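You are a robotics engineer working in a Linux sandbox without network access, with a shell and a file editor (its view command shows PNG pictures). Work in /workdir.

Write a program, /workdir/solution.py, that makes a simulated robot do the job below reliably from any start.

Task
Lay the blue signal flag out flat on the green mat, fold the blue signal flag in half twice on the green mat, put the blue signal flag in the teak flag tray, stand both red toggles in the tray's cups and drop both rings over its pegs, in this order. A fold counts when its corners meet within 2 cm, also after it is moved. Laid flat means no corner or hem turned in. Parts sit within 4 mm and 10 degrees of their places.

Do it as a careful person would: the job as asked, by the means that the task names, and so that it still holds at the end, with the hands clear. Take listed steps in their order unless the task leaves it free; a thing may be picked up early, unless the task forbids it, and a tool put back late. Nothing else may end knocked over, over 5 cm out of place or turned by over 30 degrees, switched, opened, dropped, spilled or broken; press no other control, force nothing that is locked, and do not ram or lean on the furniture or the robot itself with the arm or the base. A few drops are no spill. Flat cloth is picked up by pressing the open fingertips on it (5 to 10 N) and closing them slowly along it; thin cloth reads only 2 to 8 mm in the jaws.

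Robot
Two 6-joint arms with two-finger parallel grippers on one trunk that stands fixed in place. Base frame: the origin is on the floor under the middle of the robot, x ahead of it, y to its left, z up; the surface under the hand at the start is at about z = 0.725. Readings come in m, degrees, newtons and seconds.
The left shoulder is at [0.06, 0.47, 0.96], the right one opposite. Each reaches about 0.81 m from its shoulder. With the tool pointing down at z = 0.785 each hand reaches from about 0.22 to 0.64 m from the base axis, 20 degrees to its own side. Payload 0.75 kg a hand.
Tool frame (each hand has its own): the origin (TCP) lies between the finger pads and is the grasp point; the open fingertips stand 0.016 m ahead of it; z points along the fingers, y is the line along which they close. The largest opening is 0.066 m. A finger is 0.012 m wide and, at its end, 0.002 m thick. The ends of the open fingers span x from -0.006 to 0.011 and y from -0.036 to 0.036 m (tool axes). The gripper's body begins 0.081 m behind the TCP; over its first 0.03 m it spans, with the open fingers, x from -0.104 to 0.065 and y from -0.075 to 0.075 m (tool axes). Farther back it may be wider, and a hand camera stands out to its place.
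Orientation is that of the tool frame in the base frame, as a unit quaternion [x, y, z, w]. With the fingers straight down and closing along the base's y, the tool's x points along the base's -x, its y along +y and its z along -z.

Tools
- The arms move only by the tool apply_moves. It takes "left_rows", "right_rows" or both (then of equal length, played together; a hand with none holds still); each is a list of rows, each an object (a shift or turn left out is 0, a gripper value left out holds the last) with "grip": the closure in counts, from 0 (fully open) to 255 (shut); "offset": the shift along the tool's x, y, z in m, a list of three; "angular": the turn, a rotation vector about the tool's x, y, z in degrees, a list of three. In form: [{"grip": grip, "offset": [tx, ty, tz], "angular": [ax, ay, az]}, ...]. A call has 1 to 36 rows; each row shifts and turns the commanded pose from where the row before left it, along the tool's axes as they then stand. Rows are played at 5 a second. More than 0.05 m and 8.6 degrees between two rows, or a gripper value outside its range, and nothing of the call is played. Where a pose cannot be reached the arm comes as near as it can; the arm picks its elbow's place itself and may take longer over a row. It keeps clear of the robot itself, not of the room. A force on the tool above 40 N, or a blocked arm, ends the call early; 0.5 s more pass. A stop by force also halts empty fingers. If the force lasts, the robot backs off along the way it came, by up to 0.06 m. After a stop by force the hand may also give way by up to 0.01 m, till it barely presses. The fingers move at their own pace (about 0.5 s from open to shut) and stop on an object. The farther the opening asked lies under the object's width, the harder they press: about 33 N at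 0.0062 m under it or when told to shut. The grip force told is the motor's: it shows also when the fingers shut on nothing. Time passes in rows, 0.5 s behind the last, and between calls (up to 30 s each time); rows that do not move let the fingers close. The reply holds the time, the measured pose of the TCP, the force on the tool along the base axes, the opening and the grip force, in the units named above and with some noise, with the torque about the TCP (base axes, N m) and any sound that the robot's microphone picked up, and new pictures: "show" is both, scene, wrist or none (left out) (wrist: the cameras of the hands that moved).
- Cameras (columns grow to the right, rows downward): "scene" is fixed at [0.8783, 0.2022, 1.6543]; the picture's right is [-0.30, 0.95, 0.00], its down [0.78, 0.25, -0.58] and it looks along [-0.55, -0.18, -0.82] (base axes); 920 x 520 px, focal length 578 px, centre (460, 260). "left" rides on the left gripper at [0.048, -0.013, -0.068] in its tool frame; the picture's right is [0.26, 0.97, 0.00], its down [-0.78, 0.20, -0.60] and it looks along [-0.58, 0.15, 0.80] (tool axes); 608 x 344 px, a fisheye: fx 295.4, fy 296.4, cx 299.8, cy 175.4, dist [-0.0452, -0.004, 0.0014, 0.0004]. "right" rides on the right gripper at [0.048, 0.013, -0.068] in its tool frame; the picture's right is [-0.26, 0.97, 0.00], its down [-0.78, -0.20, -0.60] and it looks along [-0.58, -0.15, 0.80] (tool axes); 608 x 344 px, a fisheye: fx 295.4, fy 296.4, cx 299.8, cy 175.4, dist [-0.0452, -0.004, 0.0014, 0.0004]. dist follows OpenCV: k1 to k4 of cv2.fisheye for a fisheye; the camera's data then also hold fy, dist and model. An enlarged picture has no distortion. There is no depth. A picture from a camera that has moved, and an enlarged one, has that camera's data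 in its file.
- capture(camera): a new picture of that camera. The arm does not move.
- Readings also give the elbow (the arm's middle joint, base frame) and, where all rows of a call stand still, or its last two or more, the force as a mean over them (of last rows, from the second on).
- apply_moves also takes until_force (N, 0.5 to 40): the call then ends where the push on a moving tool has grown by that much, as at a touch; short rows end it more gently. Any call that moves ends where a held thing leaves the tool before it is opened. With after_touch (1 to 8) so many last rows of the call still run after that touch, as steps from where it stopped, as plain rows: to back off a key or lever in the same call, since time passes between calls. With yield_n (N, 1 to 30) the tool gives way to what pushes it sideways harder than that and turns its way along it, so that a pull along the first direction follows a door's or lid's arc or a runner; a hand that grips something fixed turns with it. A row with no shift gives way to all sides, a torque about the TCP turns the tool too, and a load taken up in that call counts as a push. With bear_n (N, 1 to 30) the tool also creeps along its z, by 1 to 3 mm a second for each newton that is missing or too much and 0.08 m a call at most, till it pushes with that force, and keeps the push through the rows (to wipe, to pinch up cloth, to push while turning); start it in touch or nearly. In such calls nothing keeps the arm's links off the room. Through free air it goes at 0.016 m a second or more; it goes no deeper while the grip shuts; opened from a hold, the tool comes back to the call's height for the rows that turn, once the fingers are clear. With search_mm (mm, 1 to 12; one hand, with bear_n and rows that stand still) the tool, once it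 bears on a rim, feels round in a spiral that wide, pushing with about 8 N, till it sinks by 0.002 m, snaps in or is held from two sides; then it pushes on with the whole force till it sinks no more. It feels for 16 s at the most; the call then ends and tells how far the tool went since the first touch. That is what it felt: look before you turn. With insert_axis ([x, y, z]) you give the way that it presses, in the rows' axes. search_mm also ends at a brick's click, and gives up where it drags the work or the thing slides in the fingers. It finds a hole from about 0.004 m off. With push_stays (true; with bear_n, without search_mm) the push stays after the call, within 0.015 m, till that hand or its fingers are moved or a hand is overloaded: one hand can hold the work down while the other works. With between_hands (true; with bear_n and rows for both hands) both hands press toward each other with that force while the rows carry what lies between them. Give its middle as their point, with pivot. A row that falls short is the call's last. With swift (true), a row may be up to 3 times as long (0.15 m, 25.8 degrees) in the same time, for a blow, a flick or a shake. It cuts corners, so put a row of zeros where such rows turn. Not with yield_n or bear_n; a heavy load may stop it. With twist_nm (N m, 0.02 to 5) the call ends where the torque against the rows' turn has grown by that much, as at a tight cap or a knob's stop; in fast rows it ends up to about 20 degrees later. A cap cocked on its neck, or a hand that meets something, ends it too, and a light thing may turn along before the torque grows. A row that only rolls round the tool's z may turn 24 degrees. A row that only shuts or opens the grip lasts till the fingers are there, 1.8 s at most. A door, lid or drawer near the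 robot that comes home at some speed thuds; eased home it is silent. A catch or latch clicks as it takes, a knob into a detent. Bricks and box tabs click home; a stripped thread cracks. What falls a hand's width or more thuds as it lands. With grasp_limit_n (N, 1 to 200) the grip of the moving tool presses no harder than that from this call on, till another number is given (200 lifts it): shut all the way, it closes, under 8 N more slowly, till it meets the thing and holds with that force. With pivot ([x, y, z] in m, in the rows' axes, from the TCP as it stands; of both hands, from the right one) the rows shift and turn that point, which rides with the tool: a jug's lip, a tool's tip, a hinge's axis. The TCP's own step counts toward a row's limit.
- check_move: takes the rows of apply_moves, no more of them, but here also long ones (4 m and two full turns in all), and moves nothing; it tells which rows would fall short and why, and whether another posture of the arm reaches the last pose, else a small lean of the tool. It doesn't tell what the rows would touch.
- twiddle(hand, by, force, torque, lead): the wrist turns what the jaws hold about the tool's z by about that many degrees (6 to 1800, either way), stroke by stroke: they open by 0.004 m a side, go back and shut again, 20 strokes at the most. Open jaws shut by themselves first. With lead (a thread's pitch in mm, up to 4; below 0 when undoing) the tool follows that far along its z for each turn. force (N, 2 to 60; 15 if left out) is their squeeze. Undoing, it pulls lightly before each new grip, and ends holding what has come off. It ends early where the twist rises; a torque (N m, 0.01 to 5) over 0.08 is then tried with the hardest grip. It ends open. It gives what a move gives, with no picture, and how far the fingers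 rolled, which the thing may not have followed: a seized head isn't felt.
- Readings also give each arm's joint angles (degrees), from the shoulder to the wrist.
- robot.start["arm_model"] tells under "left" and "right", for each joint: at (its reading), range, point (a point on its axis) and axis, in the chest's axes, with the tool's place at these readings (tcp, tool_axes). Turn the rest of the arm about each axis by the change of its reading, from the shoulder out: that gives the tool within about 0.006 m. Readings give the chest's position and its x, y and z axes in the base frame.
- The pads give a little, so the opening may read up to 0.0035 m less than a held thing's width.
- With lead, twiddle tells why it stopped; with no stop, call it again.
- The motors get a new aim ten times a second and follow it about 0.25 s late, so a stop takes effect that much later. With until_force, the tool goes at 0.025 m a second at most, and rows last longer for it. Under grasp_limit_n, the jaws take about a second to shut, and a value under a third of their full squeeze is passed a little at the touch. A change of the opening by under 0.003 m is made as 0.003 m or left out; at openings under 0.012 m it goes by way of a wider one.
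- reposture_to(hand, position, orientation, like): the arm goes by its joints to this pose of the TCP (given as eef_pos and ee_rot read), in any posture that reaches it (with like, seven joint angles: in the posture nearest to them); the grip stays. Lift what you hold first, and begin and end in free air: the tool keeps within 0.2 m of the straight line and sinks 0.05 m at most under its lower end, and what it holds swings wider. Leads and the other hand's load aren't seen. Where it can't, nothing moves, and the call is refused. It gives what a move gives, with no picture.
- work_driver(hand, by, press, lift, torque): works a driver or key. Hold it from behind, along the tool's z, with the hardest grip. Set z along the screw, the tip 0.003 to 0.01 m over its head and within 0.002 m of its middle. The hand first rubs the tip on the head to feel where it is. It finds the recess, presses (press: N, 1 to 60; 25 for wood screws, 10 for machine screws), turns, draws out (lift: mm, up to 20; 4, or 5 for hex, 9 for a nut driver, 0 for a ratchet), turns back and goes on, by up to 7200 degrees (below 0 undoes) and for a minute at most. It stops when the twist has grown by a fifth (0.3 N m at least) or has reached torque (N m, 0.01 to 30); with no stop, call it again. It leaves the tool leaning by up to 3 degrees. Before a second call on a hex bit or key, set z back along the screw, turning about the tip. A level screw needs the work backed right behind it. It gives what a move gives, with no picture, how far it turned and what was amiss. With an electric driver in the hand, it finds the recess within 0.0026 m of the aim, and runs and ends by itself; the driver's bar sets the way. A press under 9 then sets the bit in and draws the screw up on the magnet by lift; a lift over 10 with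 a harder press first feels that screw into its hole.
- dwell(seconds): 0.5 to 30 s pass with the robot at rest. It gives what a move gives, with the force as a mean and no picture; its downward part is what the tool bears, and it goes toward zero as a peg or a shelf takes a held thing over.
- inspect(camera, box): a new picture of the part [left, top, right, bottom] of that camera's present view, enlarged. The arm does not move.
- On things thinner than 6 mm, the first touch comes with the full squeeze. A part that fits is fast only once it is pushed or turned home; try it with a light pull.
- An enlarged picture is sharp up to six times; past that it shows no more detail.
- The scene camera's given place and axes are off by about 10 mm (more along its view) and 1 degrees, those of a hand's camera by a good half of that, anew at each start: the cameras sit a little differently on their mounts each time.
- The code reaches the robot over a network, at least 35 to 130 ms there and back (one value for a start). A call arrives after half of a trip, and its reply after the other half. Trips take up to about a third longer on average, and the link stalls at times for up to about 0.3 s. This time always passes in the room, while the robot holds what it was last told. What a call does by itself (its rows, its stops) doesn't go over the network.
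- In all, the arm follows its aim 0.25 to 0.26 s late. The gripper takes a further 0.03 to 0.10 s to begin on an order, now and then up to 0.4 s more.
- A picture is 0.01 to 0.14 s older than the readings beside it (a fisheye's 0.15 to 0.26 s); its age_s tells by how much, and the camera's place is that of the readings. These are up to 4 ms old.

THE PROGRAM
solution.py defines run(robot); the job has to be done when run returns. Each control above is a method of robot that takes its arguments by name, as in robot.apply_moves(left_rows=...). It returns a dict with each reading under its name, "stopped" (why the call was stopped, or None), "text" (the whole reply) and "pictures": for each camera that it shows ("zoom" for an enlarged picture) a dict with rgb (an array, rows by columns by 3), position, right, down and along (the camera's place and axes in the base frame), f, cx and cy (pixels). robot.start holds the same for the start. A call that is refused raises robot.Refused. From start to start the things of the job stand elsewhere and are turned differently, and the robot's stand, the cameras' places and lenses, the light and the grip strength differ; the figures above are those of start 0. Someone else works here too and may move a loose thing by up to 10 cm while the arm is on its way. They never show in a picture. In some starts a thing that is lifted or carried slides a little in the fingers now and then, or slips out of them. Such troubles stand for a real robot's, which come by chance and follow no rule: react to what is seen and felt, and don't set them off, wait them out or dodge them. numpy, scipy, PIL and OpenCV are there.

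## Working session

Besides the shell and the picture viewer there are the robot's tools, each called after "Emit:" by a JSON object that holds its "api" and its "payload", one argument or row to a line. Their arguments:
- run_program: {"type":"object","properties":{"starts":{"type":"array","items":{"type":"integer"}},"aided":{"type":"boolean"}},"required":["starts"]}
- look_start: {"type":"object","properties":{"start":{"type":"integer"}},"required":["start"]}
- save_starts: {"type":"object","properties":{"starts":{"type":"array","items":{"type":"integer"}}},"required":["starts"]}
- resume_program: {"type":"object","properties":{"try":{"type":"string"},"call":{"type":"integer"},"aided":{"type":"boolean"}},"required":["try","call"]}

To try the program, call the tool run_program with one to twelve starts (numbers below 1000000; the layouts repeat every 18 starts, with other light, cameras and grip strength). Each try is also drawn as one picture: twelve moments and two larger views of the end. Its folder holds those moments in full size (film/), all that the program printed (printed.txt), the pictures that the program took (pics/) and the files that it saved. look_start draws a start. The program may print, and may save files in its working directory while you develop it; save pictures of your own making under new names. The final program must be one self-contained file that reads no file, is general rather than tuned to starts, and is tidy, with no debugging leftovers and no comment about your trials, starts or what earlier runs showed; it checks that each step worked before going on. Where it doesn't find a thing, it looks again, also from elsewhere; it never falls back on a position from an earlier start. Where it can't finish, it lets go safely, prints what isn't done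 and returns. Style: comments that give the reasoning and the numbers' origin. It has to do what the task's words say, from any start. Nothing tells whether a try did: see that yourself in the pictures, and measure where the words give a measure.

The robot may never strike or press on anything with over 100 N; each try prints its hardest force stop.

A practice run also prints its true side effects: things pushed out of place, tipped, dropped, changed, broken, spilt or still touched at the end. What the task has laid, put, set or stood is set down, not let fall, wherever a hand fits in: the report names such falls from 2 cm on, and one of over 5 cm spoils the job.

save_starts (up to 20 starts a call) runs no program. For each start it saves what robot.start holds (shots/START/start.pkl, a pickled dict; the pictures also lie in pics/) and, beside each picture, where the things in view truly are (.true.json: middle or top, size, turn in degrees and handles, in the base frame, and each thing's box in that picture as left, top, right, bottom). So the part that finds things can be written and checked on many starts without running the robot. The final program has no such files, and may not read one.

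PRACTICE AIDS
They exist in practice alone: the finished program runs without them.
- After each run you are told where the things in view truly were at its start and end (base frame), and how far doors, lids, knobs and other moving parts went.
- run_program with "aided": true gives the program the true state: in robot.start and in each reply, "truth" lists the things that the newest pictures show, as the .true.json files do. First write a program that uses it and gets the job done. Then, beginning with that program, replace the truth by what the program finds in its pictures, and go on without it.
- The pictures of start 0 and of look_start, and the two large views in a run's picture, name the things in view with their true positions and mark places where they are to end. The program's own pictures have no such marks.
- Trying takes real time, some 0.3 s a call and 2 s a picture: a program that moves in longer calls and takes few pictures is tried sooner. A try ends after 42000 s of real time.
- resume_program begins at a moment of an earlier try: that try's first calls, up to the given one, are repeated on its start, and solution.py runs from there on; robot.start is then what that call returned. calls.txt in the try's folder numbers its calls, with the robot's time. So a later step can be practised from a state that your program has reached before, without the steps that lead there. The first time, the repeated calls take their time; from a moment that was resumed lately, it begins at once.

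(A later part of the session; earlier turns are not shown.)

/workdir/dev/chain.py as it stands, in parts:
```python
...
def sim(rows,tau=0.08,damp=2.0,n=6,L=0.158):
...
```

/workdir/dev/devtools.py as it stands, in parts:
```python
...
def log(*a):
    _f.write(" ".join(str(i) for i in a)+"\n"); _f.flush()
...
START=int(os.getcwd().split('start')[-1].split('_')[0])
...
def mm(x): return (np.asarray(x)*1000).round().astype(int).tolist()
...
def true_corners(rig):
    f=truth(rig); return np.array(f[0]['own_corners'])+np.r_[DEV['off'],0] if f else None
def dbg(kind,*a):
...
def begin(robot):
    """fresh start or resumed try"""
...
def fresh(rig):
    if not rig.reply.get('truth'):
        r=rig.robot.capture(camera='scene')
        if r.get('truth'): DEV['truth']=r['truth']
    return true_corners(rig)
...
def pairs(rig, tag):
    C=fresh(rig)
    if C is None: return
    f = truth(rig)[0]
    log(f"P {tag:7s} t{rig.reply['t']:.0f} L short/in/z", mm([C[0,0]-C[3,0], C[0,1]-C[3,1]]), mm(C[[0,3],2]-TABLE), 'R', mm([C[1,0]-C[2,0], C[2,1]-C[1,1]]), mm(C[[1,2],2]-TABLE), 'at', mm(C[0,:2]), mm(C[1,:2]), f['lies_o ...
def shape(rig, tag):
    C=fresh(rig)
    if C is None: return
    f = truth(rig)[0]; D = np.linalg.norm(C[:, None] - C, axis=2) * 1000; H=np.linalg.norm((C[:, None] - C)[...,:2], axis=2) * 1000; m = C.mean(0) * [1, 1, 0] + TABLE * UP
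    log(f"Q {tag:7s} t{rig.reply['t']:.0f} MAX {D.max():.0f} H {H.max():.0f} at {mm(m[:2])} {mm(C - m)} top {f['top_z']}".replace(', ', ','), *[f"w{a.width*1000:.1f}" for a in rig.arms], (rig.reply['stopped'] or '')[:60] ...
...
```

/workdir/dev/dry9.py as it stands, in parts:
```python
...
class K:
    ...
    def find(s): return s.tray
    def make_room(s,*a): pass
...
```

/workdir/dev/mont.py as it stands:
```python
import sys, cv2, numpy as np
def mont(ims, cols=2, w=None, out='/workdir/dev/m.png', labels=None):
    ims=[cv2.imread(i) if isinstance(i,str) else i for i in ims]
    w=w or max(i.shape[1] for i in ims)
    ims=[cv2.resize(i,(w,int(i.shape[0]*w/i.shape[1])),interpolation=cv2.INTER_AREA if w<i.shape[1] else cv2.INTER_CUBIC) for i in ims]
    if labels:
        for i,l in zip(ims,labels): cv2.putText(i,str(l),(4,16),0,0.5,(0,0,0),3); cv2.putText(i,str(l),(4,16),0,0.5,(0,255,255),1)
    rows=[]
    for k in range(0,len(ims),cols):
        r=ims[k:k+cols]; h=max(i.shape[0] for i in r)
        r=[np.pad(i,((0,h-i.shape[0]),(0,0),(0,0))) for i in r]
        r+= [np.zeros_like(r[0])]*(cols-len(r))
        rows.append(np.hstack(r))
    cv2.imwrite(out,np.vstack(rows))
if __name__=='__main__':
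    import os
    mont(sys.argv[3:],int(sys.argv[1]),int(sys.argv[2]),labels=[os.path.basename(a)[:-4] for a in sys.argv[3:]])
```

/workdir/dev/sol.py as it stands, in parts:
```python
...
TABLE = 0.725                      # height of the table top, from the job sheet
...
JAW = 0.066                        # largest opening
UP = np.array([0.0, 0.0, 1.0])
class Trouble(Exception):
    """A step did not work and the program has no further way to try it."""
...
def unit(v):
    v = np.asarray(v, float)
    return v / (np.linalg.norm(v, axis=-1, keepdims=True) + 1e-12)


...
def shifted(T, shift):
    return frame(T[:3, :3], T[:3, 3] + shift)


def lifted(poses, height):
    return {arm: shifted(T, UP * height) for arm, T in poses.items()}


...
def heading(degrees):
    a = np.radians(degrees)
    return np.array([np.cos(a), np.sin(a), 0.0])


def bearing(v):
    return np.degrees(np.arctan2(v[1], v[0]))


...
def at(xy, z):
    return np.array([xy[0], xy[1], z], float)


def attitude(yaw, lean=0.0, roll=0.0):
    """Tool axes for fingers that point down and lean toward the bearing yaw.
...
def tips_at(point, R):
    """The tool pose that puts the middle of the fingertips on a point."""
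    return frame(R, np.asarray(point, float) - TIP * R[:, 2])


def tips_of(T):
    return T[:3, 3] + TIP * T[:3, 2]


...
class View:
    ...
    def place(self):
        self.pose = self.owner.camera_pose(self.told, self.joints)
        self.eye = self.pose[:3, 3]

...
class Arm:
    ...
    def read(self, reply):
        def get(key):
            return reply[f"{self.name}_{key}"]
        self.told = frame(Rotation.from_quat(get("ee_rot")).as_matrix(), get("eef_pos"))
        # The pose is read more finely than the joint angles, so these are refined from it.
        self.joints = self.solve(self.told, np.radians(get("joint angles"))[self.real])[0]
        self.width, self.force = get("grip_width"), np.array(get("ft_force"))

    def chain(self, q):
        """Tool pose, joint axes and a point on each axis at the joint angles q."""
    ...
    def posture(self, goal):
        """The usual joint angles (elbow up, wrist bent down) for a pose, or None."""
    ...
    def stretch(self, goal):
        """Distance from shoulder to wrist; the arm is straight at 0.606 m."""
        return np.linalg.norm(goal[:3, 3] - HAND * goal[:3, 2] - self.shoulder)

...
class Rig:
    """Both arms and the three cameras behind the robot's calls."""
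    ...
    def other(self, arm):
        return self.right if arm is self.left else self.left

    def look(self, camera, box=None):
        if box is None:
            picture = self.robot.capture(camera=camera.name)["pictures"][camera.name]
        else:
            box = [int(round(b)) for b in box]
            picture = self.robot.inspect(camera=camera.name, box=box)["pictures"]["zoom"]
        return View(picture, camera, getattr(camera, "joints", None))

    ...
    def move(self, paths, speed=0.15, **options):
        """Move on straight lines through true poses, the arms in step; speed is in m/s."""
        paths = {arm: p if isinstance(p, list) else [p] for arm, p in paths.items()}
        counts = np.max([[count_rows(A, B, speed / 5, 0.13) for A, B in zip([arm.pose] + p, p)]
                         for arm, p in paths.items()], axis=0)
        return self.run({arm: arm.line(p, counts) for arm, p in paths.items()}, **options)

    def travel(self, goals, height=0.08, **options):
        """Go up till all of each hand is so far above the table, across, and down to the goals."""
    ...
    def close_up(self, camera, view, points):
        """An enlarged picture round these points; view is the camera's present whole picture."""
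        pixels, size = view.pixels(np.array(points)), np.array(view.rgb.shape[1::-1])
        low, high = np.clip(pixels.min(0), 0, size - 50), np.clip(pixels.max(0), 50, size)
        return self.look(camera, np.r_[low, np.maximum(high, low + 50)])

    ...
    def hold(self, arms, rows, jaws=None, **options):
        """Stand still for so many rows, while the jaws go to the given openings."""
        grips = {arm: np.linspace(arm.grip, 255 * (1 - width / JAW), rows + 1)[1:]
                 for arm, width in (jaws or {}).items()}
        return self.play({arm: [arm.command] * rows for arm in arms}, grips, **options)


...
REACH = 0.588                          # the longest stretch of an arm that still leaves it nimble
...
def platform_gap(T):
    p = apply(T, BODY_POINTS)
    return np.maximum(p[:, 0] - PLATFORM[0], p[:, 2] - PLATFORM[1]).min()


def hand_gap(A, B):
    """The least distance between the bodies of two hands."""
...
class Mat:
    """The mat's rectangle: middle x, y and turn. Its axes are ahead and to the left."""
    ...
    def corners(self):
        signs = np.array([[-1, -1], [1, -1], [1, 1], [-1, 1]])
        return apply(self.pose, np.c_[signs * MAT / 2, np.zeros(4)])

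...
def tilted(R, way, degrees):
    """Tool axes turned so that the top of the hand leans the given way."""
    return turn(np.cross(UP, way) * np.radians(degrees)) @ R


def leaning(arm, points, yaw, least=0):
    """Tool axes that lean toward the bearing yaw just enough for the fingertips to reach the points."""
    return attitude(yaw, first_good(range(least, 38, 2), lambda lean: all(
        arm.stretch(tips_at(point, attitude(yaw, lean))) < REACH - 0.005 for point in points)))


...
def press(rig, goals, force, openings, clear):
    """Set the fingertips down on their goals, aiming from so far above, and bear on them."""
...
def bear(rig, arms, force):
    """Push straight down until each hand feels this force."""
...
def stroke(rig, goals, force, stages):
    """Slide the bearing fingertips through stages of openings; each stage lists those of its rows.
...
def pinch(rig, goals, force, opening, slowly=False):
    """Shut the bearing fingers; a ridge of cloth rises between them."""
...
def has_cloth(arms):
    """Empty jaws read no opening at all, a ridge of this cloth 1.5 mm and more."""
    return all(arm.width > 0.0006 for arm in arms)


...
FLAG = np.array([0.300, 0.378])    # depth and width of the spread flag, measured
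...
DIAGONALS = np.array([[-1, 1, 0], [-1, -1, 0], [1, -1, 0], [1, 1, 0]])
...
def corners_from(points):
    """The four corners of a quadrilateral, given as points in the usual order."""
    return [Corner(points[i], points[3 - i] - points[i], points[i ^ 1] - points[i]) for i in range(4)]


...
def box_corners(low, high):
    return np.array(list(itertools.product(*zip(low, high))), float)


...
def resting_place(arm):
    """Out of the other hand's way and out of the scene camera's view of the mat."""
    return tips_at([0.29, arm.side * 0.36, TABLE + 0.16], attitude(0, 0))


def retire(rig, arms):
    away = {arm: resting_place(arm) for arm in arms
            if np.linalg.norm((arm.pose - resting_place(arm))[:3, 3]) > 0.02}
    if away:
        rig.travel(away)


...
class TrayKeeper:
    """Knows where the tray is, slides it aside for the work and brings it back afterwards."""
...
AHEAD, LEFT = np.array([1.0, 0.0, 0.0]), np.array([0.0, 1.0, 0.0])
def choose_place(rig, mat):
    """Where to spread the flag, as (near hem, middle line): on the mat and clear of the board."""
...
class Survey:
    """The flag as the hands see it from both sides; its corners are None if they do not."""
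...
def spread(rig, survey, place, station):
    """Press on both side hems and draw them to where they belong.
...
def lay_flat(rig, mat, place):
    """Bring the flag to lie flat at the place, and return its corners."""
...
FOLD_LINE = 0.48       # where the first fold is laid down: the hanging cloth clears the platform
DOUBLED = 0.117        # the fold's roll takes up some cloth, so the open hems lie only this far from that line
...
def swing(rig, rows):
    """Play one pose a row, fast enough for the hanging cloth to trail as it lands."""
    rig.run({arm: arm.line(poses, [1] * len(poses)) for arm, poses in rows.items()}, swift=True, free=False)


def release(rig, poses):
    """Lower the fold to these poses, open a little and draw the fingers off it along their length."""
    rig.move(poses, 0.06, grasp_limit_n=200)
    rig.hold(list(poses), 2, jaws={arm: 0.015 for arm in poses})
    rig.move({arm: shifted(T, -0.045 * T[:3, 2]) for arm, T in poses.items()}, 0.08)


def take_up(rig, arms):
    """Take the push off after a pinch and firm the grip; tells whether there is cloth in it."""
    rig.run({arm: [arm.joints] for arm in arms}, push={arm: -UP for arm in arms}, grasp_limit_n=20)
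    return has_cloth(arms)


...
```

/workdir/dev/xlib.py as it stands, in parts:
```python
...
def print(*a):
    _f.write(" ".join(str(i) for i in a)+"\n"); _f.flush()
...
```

```bash
cd /workdir; cat src/25_clear.py; grep -n -A14 "^def lookout\|^def retire\|^def resting_place" src/*.py | cut -d- -f3- | head -70; ls runs/052_start235; python3 dev/mont.py 4 400 runs/052_start235/s*layersl.jpg runs/052_start236/s*layersl.jpg runs/052_start245/s*layersl.jpg runs/052_start249/s*layersl.jpg
```

```text
# ---------------------------------------------------------------- reach and clearance

REACH = 0.588                          # the longest stretch of an arm that still leaves it nimble
PLATFORM = np.array([0.18, 0.835])     # front and top of the robot's own platform, as pictured
# The hand as boxes (low corner, high corner) in tool axes, measured in pictures:
# rail, body and wrist, stalk, the box on it, and the camera.
HAND_BOXES = np.array([
    [[-0.028, -0.076, -0.100], [0.028, 0.076, -0.074]],
    [[-0.030, -0.028, -0.225], [0.030, 0.028, -0.074]],
    [[-0.070, -0.020, -0.140], [-0.030, 0.020, -0.100]],
    [[-0.110, -0.026, -0.138], [-0.064, 0.026, -0.094]],
    [[0.028, -0.026, -0.094], [0.063, 0.026, -0.066]]])
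BODY_POINTS = np.array([low + share * (high - low) for low, high in HAND_BOXES
                        for share in itertools.product(np.linspace(0, 1, 4), repeat=3)])


def platform_gap(T):
    p = apply(T, BODY_POINTS)
    return np.maximum(p[:, 0] - PLATFORM[0], p[:, 2] - PLATFORM[1]).min()


def hand_gap(A, B):
    """The least distance between the bodies of two hands."""
    def one_way(T):
        p = apply(T, BODY_POINTS)[:, None]
        out = np.maximum(HAND_BOXES[:, 0] - p, p - HAND_BOXES[:, 1])
        return np.linalg.norm(np.maximum(out, 0), axis=-1).min()
    return min(one_way(inverse(A) @ B), one_way(inverse(B) @ A))
src/50_tray.py:3:def resting_place(arm):
    """Out of the other hand's way and out of the scene camera's view of the mat."""
    return tips_at([0.29, arm.side * 0.36, TABLE + 0.16], attitude(0, 0))


src/50_tray.py:8:def retire(rig, arms):
    away = {arm: resting_place(arm) for arm in arms
            if np.linalg.norm((arm.pose - resting_place(arm))[:3, 3]) > 0.02}
    if away:
        rig.travel(away)


src/50_tray.py:15:def lookout(arm, target, distance, yaw, lean=0.0):
    """The pose from which the hand camera sees the target just clear of the fingertips."""
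    sight = unit([-0.30, arm.side * 0.12, 0.95])
    for tilt in range(0, 40, 3):
        R = tilted(attitude(yaw, lean), -heading(arm.outward(target)), tilt)
        T = frame(R, target - R @ (sight * distance + [0.048, -arm.side * 0.013, -0.068]))
        if arm.stretch(T) < REACH - 0.02:
            break
    return T


class TrayKeeper:
    """Knows where the tray is, slides it aside for the work and brings it back afterwards."""

    def __init__(self, rig):
calls.txt
film
film.png
log.txt
pics
printed.txt
s01_trayr.jpg
s02_trayr.jpg
s03_sidesl.jpg
s04_sidesr.jpg
s05_sidesl.jpg
s06_sidesr.jpg
s07_layersl.jpg
s08_layersr.jpg
s09_sidesl.jpg
s10_sidesr.jpg
s11_layersl.jpg
s12_layersr.jpg
s13_bundler.jpg
s14_tipsr.jpg
s15_tipsr.jpg
s16_trayr.jpg
s17_bundler.jpg
s18_trayr.jpg
s19_bundler.jpg
s20_trayr.jpg
s21_bundler.jpg
s22_tipsr.jpg
s23_tipsr.jpg
s24_tipsr.jpg
s25_tipsr.jpg
s26_tipsr.jpg
s27_tipsr.jpg
s28_tipsr.jpg
s29_tipsr.jpg
s30_tipsr.jpg
s31_tipsr.jpg
solution.py
views.pkl
```

View /workdir/dev/m.png

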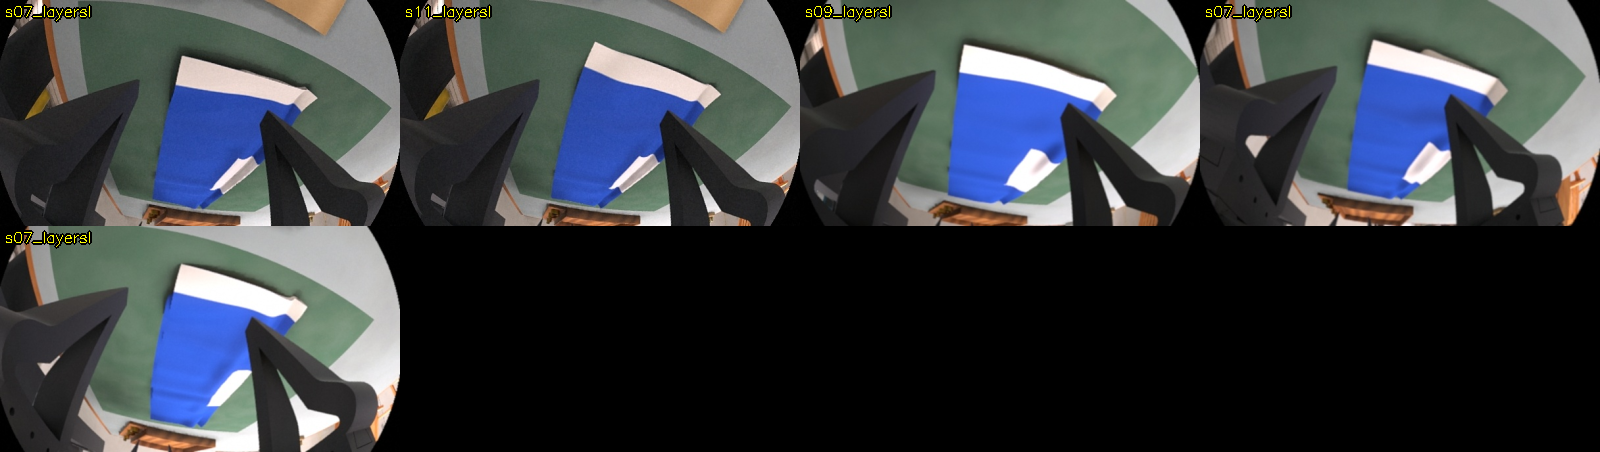

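```bash
cd /workdir; cat > /tmp/c.py <<'E'
exec(open('dev/chain.py').read().split('l=157')[0])
V={'now':[(0,158),(115,112),(196,52),(222,25),(228,14)],
'fast':[(0,158),(143,115),(215,45),(226,22),(228,14)],
'fasthi':[(0,158),(146,135),(220,45),(228,18)],
'fastlo':[(0,150),(135,88),(215,35),(228,16)],
'fastlo2':[(0,140),(138,85),(215,35),(228,16)],
'back1':[(60,158),(0,158),(135,100),(215,42),(228,16)],
'back2':[(120,158),(60,158),(0,158),(135,100),(215,42),(228,16)],
'back3':[(160,158),(120,158),(80,158),(40,158),(0,158),(135,100),(215,42),(228,16)],
'back4':[(120,158),(0,158),(135,100),(215,42),(228,16)],
'back5':[(120,158),(0,158),(0,158),(135,100),(215,42),(228,16)],
'back6':[(80,158),(0,158),(0,158),(135,100),(215,42),(228,16)],
'back7':[(180,158),(90,158),(0,158),(135,100),(215,42),(228,16)],
'back8':[(100,158),(0,158),(115,100),(196,46),(228,16)],
'up':[(0,130),(20,170),(148,100),(215,40),(228,16)],
'up2':[(0,190),(125,110),(215,40),(228,16)],
}
for k,r in V.items():
    print(k.ljust(8),*[f"{s[0][2]:3d}/{s[0][4]:3d} v{s[0][8]} y{s[0][6]} e{s[2]}|" for s in (sim(r,tau,damp,L=0.128) for tau,damp in ((0.04,1),(0.08,1),(0.06,5)))])
E
python3 /tmp/c.py
```

```text
now       71/ 31 v[ 0.79 -0.52] y62 e-123|  41/ 25 v[ 0.52 -0.22] y46 e123|  49/ 35 v[ 0.58 -0.38] y47 e124|
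fast      83/ 30 v[ 0.94 -0.63] y99 e88|  48/ 27 v[ 0.77 -0.41] y70 e56|  56/ 38 v[ 0.62 -0.43] y73 e117|
fasthi    76/ 26 v[ 0.95 -0.75] y120 e43|  40/ 23 v[ 0.84 -0.48] y91 e64|  50/ 36 v[ 0.7  -0.62] y90 e105|
fastlo    90/ 41 v[ 0.55 -0.32] y57 e121|  54/ 32 v[ 0.53 -0.22] y27 e124|  63/ 42 v[ 0.57 -0.3 ] y36 e123|
fastlo2   90/ 42 v[ 0.61 -0.42] y54 e123|  46/ 31 v[ 0.36 -0.07] y12 e124|  63/ 42 v[ 0.53 -0.21] y30 e123|
back1     90/ 44 v[ 0.37 -0.76] y96 e110|  60/ 39 v[ 0.81 -0.67] y53 e90|  65/ 46 v[ 0.65 -0.57] y59 e121|
back2     89/ 38 v[ 0.47 -0.91] y100 e100|  66/ 37 v[ 0.82 -0.46] y56 e43|  66/ 46 v[ 0.6  -0.38] y60 e121|
back3     90/ 41 v[ 0.63 -0.38] y84 e109|  56/ 36 v[ 0.77 -0.54] y51 e104|  63/ 43 v[ 0.67 -0.53] y57 e121|
back4    -90/ 44 v[ 0.08 -0.82] y165 e60|  65/ 47 v[ 0.91 -0.92] y59 e98|  70/ 50 v[ 0.64 -0.64] y64 e121|
back5     79/ 35 v[ 1.52 -0.41] y64 e67|  66/ 30 v[ 1.03 -0.38] y55 e41|  67/ 42 v[ 0.74 -0.46] y58 e122|
back6     89/ 33 v[ 0.75 -0.72] y75 e-35|  60/ 30 v[ 1.08 -0.67] y51 e98|  64/ 42 v[ 0.78 -0.58] y56 e122|
back7     90/ 46 v[ 0.1  -0.29] y134 e93|  72/ 39 v[ 0.82 -0.34] y61 e62|  69/ 48 v[ 0.62 -0.43] y62 e121|
back8     88/ 51 v[ 0.38 -0.78] y85 e123|  56/ 43 v[ 0.8  -0.72] y39 e117|  63/ 46 v[ 0.59 -0.53] y42 e123|
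up        81/ 32 v[ 0.81 -0.3 ] y81 e93|  47/ 26 v[ 0.66 -0.35] y62 e99|  59/ 38 v[ 0.61 -0.42] y65 e121|
up2       80/ 33 v[ 0.84 -0.5 ] y75 e109|  43/ 26 v[ 0.69 -0.41] y61 e111|  56/ 39 v[ 0.48 -0.25] y59 e121|
```

```bash
cd /workdir; cat dev/dry9.py; cat dev/build.py; sed -n 1,12p dev/tp.py
```

```text
import sys,os; st=int(sys.argv[1]); d=f'/tmp/fake_start{st}'; os.makedirs(d,exist_ok=True); os.chdir(d); sys.path[:0]=['/workdir','/workdir/dev']
import solution as S, numpy as np, pickle
from fake import Fake
f=Fake(st%18); f.S=S; f.arms={h:S.Arm(h,f.start) for h in('left','right')}
for a in f.arms.values(): a.felt=0
f.start['stopped']=f.r['stopped']=None
S.STIFFNESS=S.STIFFNESS*1e4; S.STICTION=S.STICTION*1e-3; S.bear=lambda *a:None
mx,my=[t for t in f.start['truth'] if t['name']=='green mat'][0]['top'][:2]
S.calibrate=lambda rig:S.Mat(mx,my,0); S.calibrated=lambda *a:None
class B:
    def bulge(s,p,o): return 0.003
seq=iter([[0,.13,0,.18],[.03,.01,.02,.01],[0.005,.01,.06,.01],[0,.01,0,.04],[0,.04,0,.01],None])
class Sv:
    def __init__(s,rig,mat,exp):
        S.view_sides(rig,exp); sh=next(seq); s.flat=sh is None; s.short=np.array(sh or [0,0,0,0.]); s.borders={a:B() for a in rig.arms}
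        P=np.array([c.point for c in S.flat_corners(S.choose_place(rig,mat))])
        if s.short[1]>0.1: P=np.array([[-.133,.122,0],[-.142,-.132,0],[.158,-.124,0],[.162,.071,0]])+[mx,my,.725]
        else: P[3,0]-=s.short[0]; P[2,0]-=s.short[2]; P[3,1]-=s.short[3]; P[0,1]-=s.short[1]
        s.corners=S.corners_from(P)
S.Survey=Sv
class K:
    def __init__(s,r): s.tray=S.Tray([0.4,my-0.42,0.2])
    def find(s): return s.tray
    def make_room(s,*a): pass
    def put_back(s): pass
S.TrayKeeper=K; S.PartMover.stow=lambda *a:None
S.Corner.seen=lambda s,*a,**k:s
ff=S.folded_flag
def folded(rig,m):
    try: ff(rig,m)
    except S.Trouble: pass
    return np.array([[m[0]+a,m[1]+b,0.737] for a in np.arange(-.07,.07,.005) for b in np.arange(-.07,.075,.005)])
S.folded_flag=folded
n=[0]
def lc(v,near,out):
    n[0]+=1; d=[.02,.012,.009,.004,.01,.004][n[0]-1]; t=np.cross(S.UP,S.heading(142)); return np.array([near+t*d,near-t*d]),S.heading(142)
S.loose_corners=lc
S.Arm.width=property(lambda s:0.002,lambda s,v:None)
S.shape=S.pinched=S.pairs=lambda *a:None
gaps=[]
play=S.Rig.play
def pl(s,c,*a,**k):
    for i in range(len(next(iter(c.values())))):
        P={x:(x.chain(c[x][i])[0] if x in c else x.pose) for x in s.arms}
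        g=(min(S.platform_gap(T) for T in P.values()),S.hand_gap(*P.values()),min(S.apply(T,S.BODY_POINTS)[:,2].min() for T in P.values())-.725)
        if g[0]<0.008 or g[1]<0.015 or g[2]<0.015: S.log('   CLOSE',S.mm(g),[S.mm(S.tips_of(T)) for T in P.values()],sys._getframe(3).f_code.co_name,sys._getframe(2).f_code.co_name)
    return play(s,c,*a,**k)
S.Rig.play=pl
S.run(f); print(st,mx,my,f.r['t']); print(''.join(l for l in open('log.txt') if not l.startswith(('Q ','P ','S ','PINCH','     stroke','   V','   aim','   tips','   grip','   folded','   bundle'))))
"""build.py [experiment.py ...]: solution.py = src/*.py (+ dev helpers + experiment); without arguments dbg() lines are dropped"""
import sys,glob,re
s='\n\n'.join(open(f).read() for f in sorted(glob.glob('/workdir/src/*.py')))
clean=re.sub(r'(?m)^ *dbg\(.*\n','',s)
open('/workdir/dev/sol.py','w').write(clean)
if len(sys.argv)>1: s+='\n\n'+open('/workdir/dev/devtools.py').read()+'\n\n'+'\n\n'.join(open(f).read() for f in sys.argv[1:])
else: s=clean
open('/workdir/solution.py','w').write(s)
compile(s,'solution.py','exec')
import sys,glob,pickle,time,re,json; sys.path.insert(0,'/workdir/dev')
from mont import mont
exec('\n\n'.join(open(f).read() for f in sorted(glob.glob('/workdir/src/*.py'))))
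NOTE=[]
def dbg(kind,*a):
    if kind=='log': NOTE.append(' '.join(map(str,a)).replace('np.float64',''))
def note():
    s='; '.join(NOTE); NOTE.clear(); return s
def mk(d):
    v=View.__new__(View); v.rgb=d['rgb'].astype(np.float32); v.focal=d['focal']; v.centre=d['centre']; v.dist=d['dist']; v.pose=d['pose']; v.eye=v.pose[:3,3]; return v
np.set_printoptions(suppress=True,linewidth=200,precision=3)
def mm(x): return (np.asarray(x)*1000).round().astype(int).tolist()
```

```bash
cd /workdir; cat > dev/e_ab.py <<'E'
STARTS=[235,236,237,239,241,243,244,245,246,248,249,251]
SW={ # pre (ahead of the start), start height, start tilt, rows
 'now':(0,0.158,25,[(0.113,0.112,22),(0.032,0.052,16),(0.006,0.025,9),(0.0,0.014,6)]),
 'fastlo':(0,0.150,25,[(0.099,0.09,22),(0.015,0.036,14),(0,0.016,6)]),
 'back8':(0.10,0.158,25,[(0.228,0.158,25),(0.113,0.10,22),(0.032,0.046,16),(0,0.016,6)]),
 'back1':(0.06,0.158,25,[(0.228,0.158,25),(0.099,0.10,22),(0.015,0.042,14),(0,0.016,6)]),
 'tilt':(0,0.150,45,[(0.099,0.09,42),(0.015,0.036,26),(0,0.016,10)]),
 'medlo':(0,0.140,25,[(0.128,0.082,22),(0.04,0.036,16),(0,0.016,6)]),
}
def fold1(rig,corners,place,k):
    arms, opening, force, goals = rig.arms, 0.044, 9.0, {}
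    for arm, near, far in zip(arms, corners, corners[::-1]):
        along = unit(far.point - near.point)
        inward = -arm.side * np.cross(UP, along)
        spot = (near.point + far.point) / 2 + 0.016 * inward + (0.001 if arm is rig.right else -0.002) * along
        goals[arm] = tips_at(spot, leaning(arm, [spot + UP * 0.04], bearing(inward), 5))
    rig.travel(lifted(goals, 0.04), 0.05, jaws={arm: opening for arm in arms})
    press(rig, goals, force, {arm: opening for arm in arms}, 0.006)
    dbg('aim', rig, goals)
    pinch(rig, goals, force, opening)
    dbg('pinched', rig)
    taken = {arm: arm.pose for arm in arms}
    span = min(np.linalg.norm(tips_of(taken[rig.left]) - tips_of(taken[rig.right])) + 0.003, FLAG[1] - 0.034)
    start = FOLD_LINE - 0.258
    def hands(x, height, tilt):
        return {arm: tips_at([x, place[1] + arm.side * span / 2, TABLE + height], tilted(attitude(-arm.side * 90, 5), AHEAD, tilt)) for arm in arms}
    def by_arm(steps): return {arm: [step[arm] for step in steps] for arm in arms}
    take_up(rig, arms); names=list(SW)
    for j in range(9):
        name=names[(k+j)%6]; pre,h,t0,rows=SW[name]
        x = np.mean([tips_of(a.pose)[0] for a in arms])
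        first=lifted(taken,0.03) if j==0 else hands(x-0.02,0.05,0)
        rig.move(by_arm([first, hands(0.40, 0.16, 0), hands(start+pre, h, t0)]), 0.14, rest=3)
        if not has_cloth(arms): raise Trouble('lost')
        swing(rig, by_arm([hands(FOLD_LINE - 0.03 - way, height, tilt) for way, height, tilt in rows]))
        rig.move(hands(FOLD_LINE, 0.006, -22), 0.06, show='wrist'); pairs(rig,name); C=true_corners(rig)
        if j>=5 and (C is None or max(np.linalg.norm((C[0]-C[3])[:2]),np.linalg.norm((C[1]-C[2])[:2]))<0.016): break
    release(rig, hands(FOLD_LINE, 0.006, -22)); pairs(rig,'FOLD1')

def viewer(rig,arm,goal,hem):
    o=rig.other(arm); best=None
    for yaw in (25,30,35,40,45,50,60):
        for d in (0.10,0.12,0.14):
            for lean in (15,25,5):
                b=-o.side*yaw; T=tips_at(hem-heading(b)*d+UP*0.012,attitude(b,lean))
                if platform_gap(T)>0.008 and min(hand_gap(T,shifted(goal,UP*h)) for h in (0,0.03,0.06))>0.015 and o.stretch(T)<REACH and o.posture(T) is not None:
                    return T
def steps(a,b): return list(np.arange(a,b-1e-4,-0.0033)[1:])
def closing(rig,arm,goal,force,a,b):
    s=steps(a,max(b,0.012)); st=[list(x) for x in np.array_split(s,max(1,round(len(s)/4)))]+([[0,0,0]] if b==0 else [])
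    stroke(rig,{arm:goal},force,{arm:st})
def again(rig,arm,goal,force,side):
    rig.run({arm:[arm.joints]*2},push={arm:-UP}); p=tips_of(arm.pose); T=tips_at(p,goal[:3,:3])
    rig.move({arm:shifted(T,UP*0.009)},0.04); rig.hold([arm],3,jaws={arm:0.065}); side('re'); shape(rig,'re')
    rig.move({arm:T},0.03,free=False); bear(rig,[arm],force); stroke(rig,{arm:goal},force,{arm:[[0.065]]})
    log('   again',mm(tips_of(arm.pose)-p))
PV=['base','two0','hard','two35','soft','wiggle']
def trial(rig,mat,arm,name):
    C=fresh(rig); other=rig.other(arm); left,right=at(C[0],TABLE),at(C[1],TABLE)
    opening,force,yaw=0.065,{'hard':17.0,'soft':5.5}.get(name,10.0),bearing(left-right)-90
    hem=(left+right)/2; spot=hem+0.06*heading(yaw)+0.001*LEFT
    goal=tips_at(spot,leaning(arm,[spot+UP*0.05],yaw)); V=viewer(rig,arm,goal,hem)
    rig.travel({arm:shifted(goal,UP*0.05),other:resting_place(other)},0.07,jaws={arm:opening,other:JAW})
    press(rig,{arm:goal},force,{arm:opening},0.012); dbg('aim2',rig,arm,goal)
    if V is not None: rig.travel({other:V},0.05,rest=2)
    v=rig.look(other)
    def side(tag): dbg('keep',rig,f'{name}_{tag}_',rig.close_up(other,v,box_corners(hem-[0,0.055,0.003],hem+[0.01,0.055,0.07])))
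    stroke(rig,{arm:goal},force,{arm:[[opening]]})
    if name=='two0':
        closing(rig,arm,goal,force,0.065,0); side('first'); log('   first',arm.width); again(rig,arm,goal,force,side)
    if name=='two35':
        closing(rig,arm,goal,force,0.065,0.035); side('first'); again(rig,arm,goal,force,side)
    if name=='wiggle':
        stroke(rig,{arm:goal},force,{arm:[[.058,.05,.056],[.046,.038,.046],[.038,.03,.038],[.03,.025]]}); side('mid')
        stroke(rig,{arm:goal},force,{arm:[[.02,.028,.02],[.012,.02,.012],[0,0,0]]})
    else:
        closing(rig,arm,goal,force,0.065,0.025); side('mid'); closing(rig,arm,goal,force,0.025,0)
    side('shut'); shape(rig,'pinched'); take_up(rig,[arm]); w=arm.width; T=arm.pose
    rig.move({arm:shifted(T,UP*0.03)},0.08,rest=1); side('up')
    log('TRIAL',name,round(w*1000,1),round(arm.width*1000,1))
    rig.travel({other:resting_place(other)},0.07)
    return T
@guarded
def run(robot):
    rig,mat=begin(robot); k=STARTS.index(START) if START in STARTS else 0
    keeper=TrayKeeper(rig); retire(rig,rig.arms); place=choose_place(rig,mat)
    keeper.find(); keeper.make_room(0.32, place[1] - FLAG[1] / 2 - 0.012)
    fold1(rig,lay_flat(rig,mat,place),place,k)
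    outline = corners_from([at([FOLD_LINE - DOUBLED + 0.068, place[1]] + way[:2] * [0.068, FLAG[1] / 2], TABLE) for way in DIAGONALS])
    arm = rig.right if place[1] < 0 else rig.left
    for j in range(4):
        for _ in range(2):
            C=fresh(rig)
            if abs(np.linalg.norm(C[0]-C[1])-FLAG[1])<0.016: break
            survey = Survey(rig, mat, outline)
            if survey.corners: spread(rig, survey, [FOLD_LINE - DOUBLED, place[1]], 0.055)
            pairs(rig,'spread')
        T=trial(rig,mat,arm,PV[(k+j+3*(k//6))%6])
        if j==3: break
        rig.move({arm:shifted(T,UP*0.01)},0.08); rig.hold([arm],2,jaws={arm:0.05}); rig.move({arm:shifted(T,UP*0.09)},0.12)
    for h in (0.12,0.19):
        rig.move({arm:shifted(T,UP*h)},0.15,rest=1); shape(rig,f'h{h}')
E
cat > dev/dry10.py <<'E'
src=open('/workdir/dev/dry9.py').read()
src=src.replace("seq=iter([[0,.13,0,.18],[.03,.01,.02,.01],[0.005,.01,.06,.01],[0,.01,0,.04],[0,.04,0,.01],None])","seq=iter([[0,.13,0,.18],None,None,None,None,None,None,None,None,None])")
src=src.replace("gaps=[]","""gaps=[]
S.begin=lambda robot:(S.Rig(robot),S.Mat(mx,my,0))
def tc(rig):
    p=S.choose_place(rig,S.Mat(mx,my,0)); return np.array([[.36,p[1]+s*.185,.725] for s in (1,-1,-1,1)])
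S.fresh=S.true_corners=tc""")
exec(src)
E
python3 dev/build.py dev/e_ab.py && for l in 0 12; do python3 dev/dry10.py $l 2>&1 | tail -30 | cut -c1-160; done
```

```text
0 0.415 0.005 168.99999999999932
TRIAL base 2.0 2.0
   first 0.002
   again [0, 0, 0]
TRIAL two0 2.0 2.0
TRIAL hard 2.0 2.0
   again [0, 0, 0]
TRIAL two35 2.0 2.0

12 0.415 0.105 170.19999999999925
TRIAL base 2.0 2.0
   first 0.002
   again [0, 0, 0]
TRIAL two0 2.0 2.0
TRIAL hard 2.0 2.0
   again [0, 0, 0]
TRIAL two35 2.0 2.0
```

```bash
cd /workdir; sed -i 's/^    if V is not None: rig.travel({other:V},0.05,rest=2)/    log("   viewer",None if V is None else (mm(tips_of(V)),round(bearing(-V[:3,0]))))\n    if V is not None: rig.travel({other:V},0.05,rest=2)/' dev/e_ab.py; python3 dev/build.py dev/e_ab.py && for l in 0 12; do python3 dev/dry10.py $l 2>&1 | grep -m2 "viewer\|CLOSE\|UNRE"; done
```

```text
   viewer ([296, 53, 737], -50)
   viewer ([296, 53, 737], -50)
   viewer ([296, -1, 737], 50)
   viewer ([296, -1, 737], 50)
```

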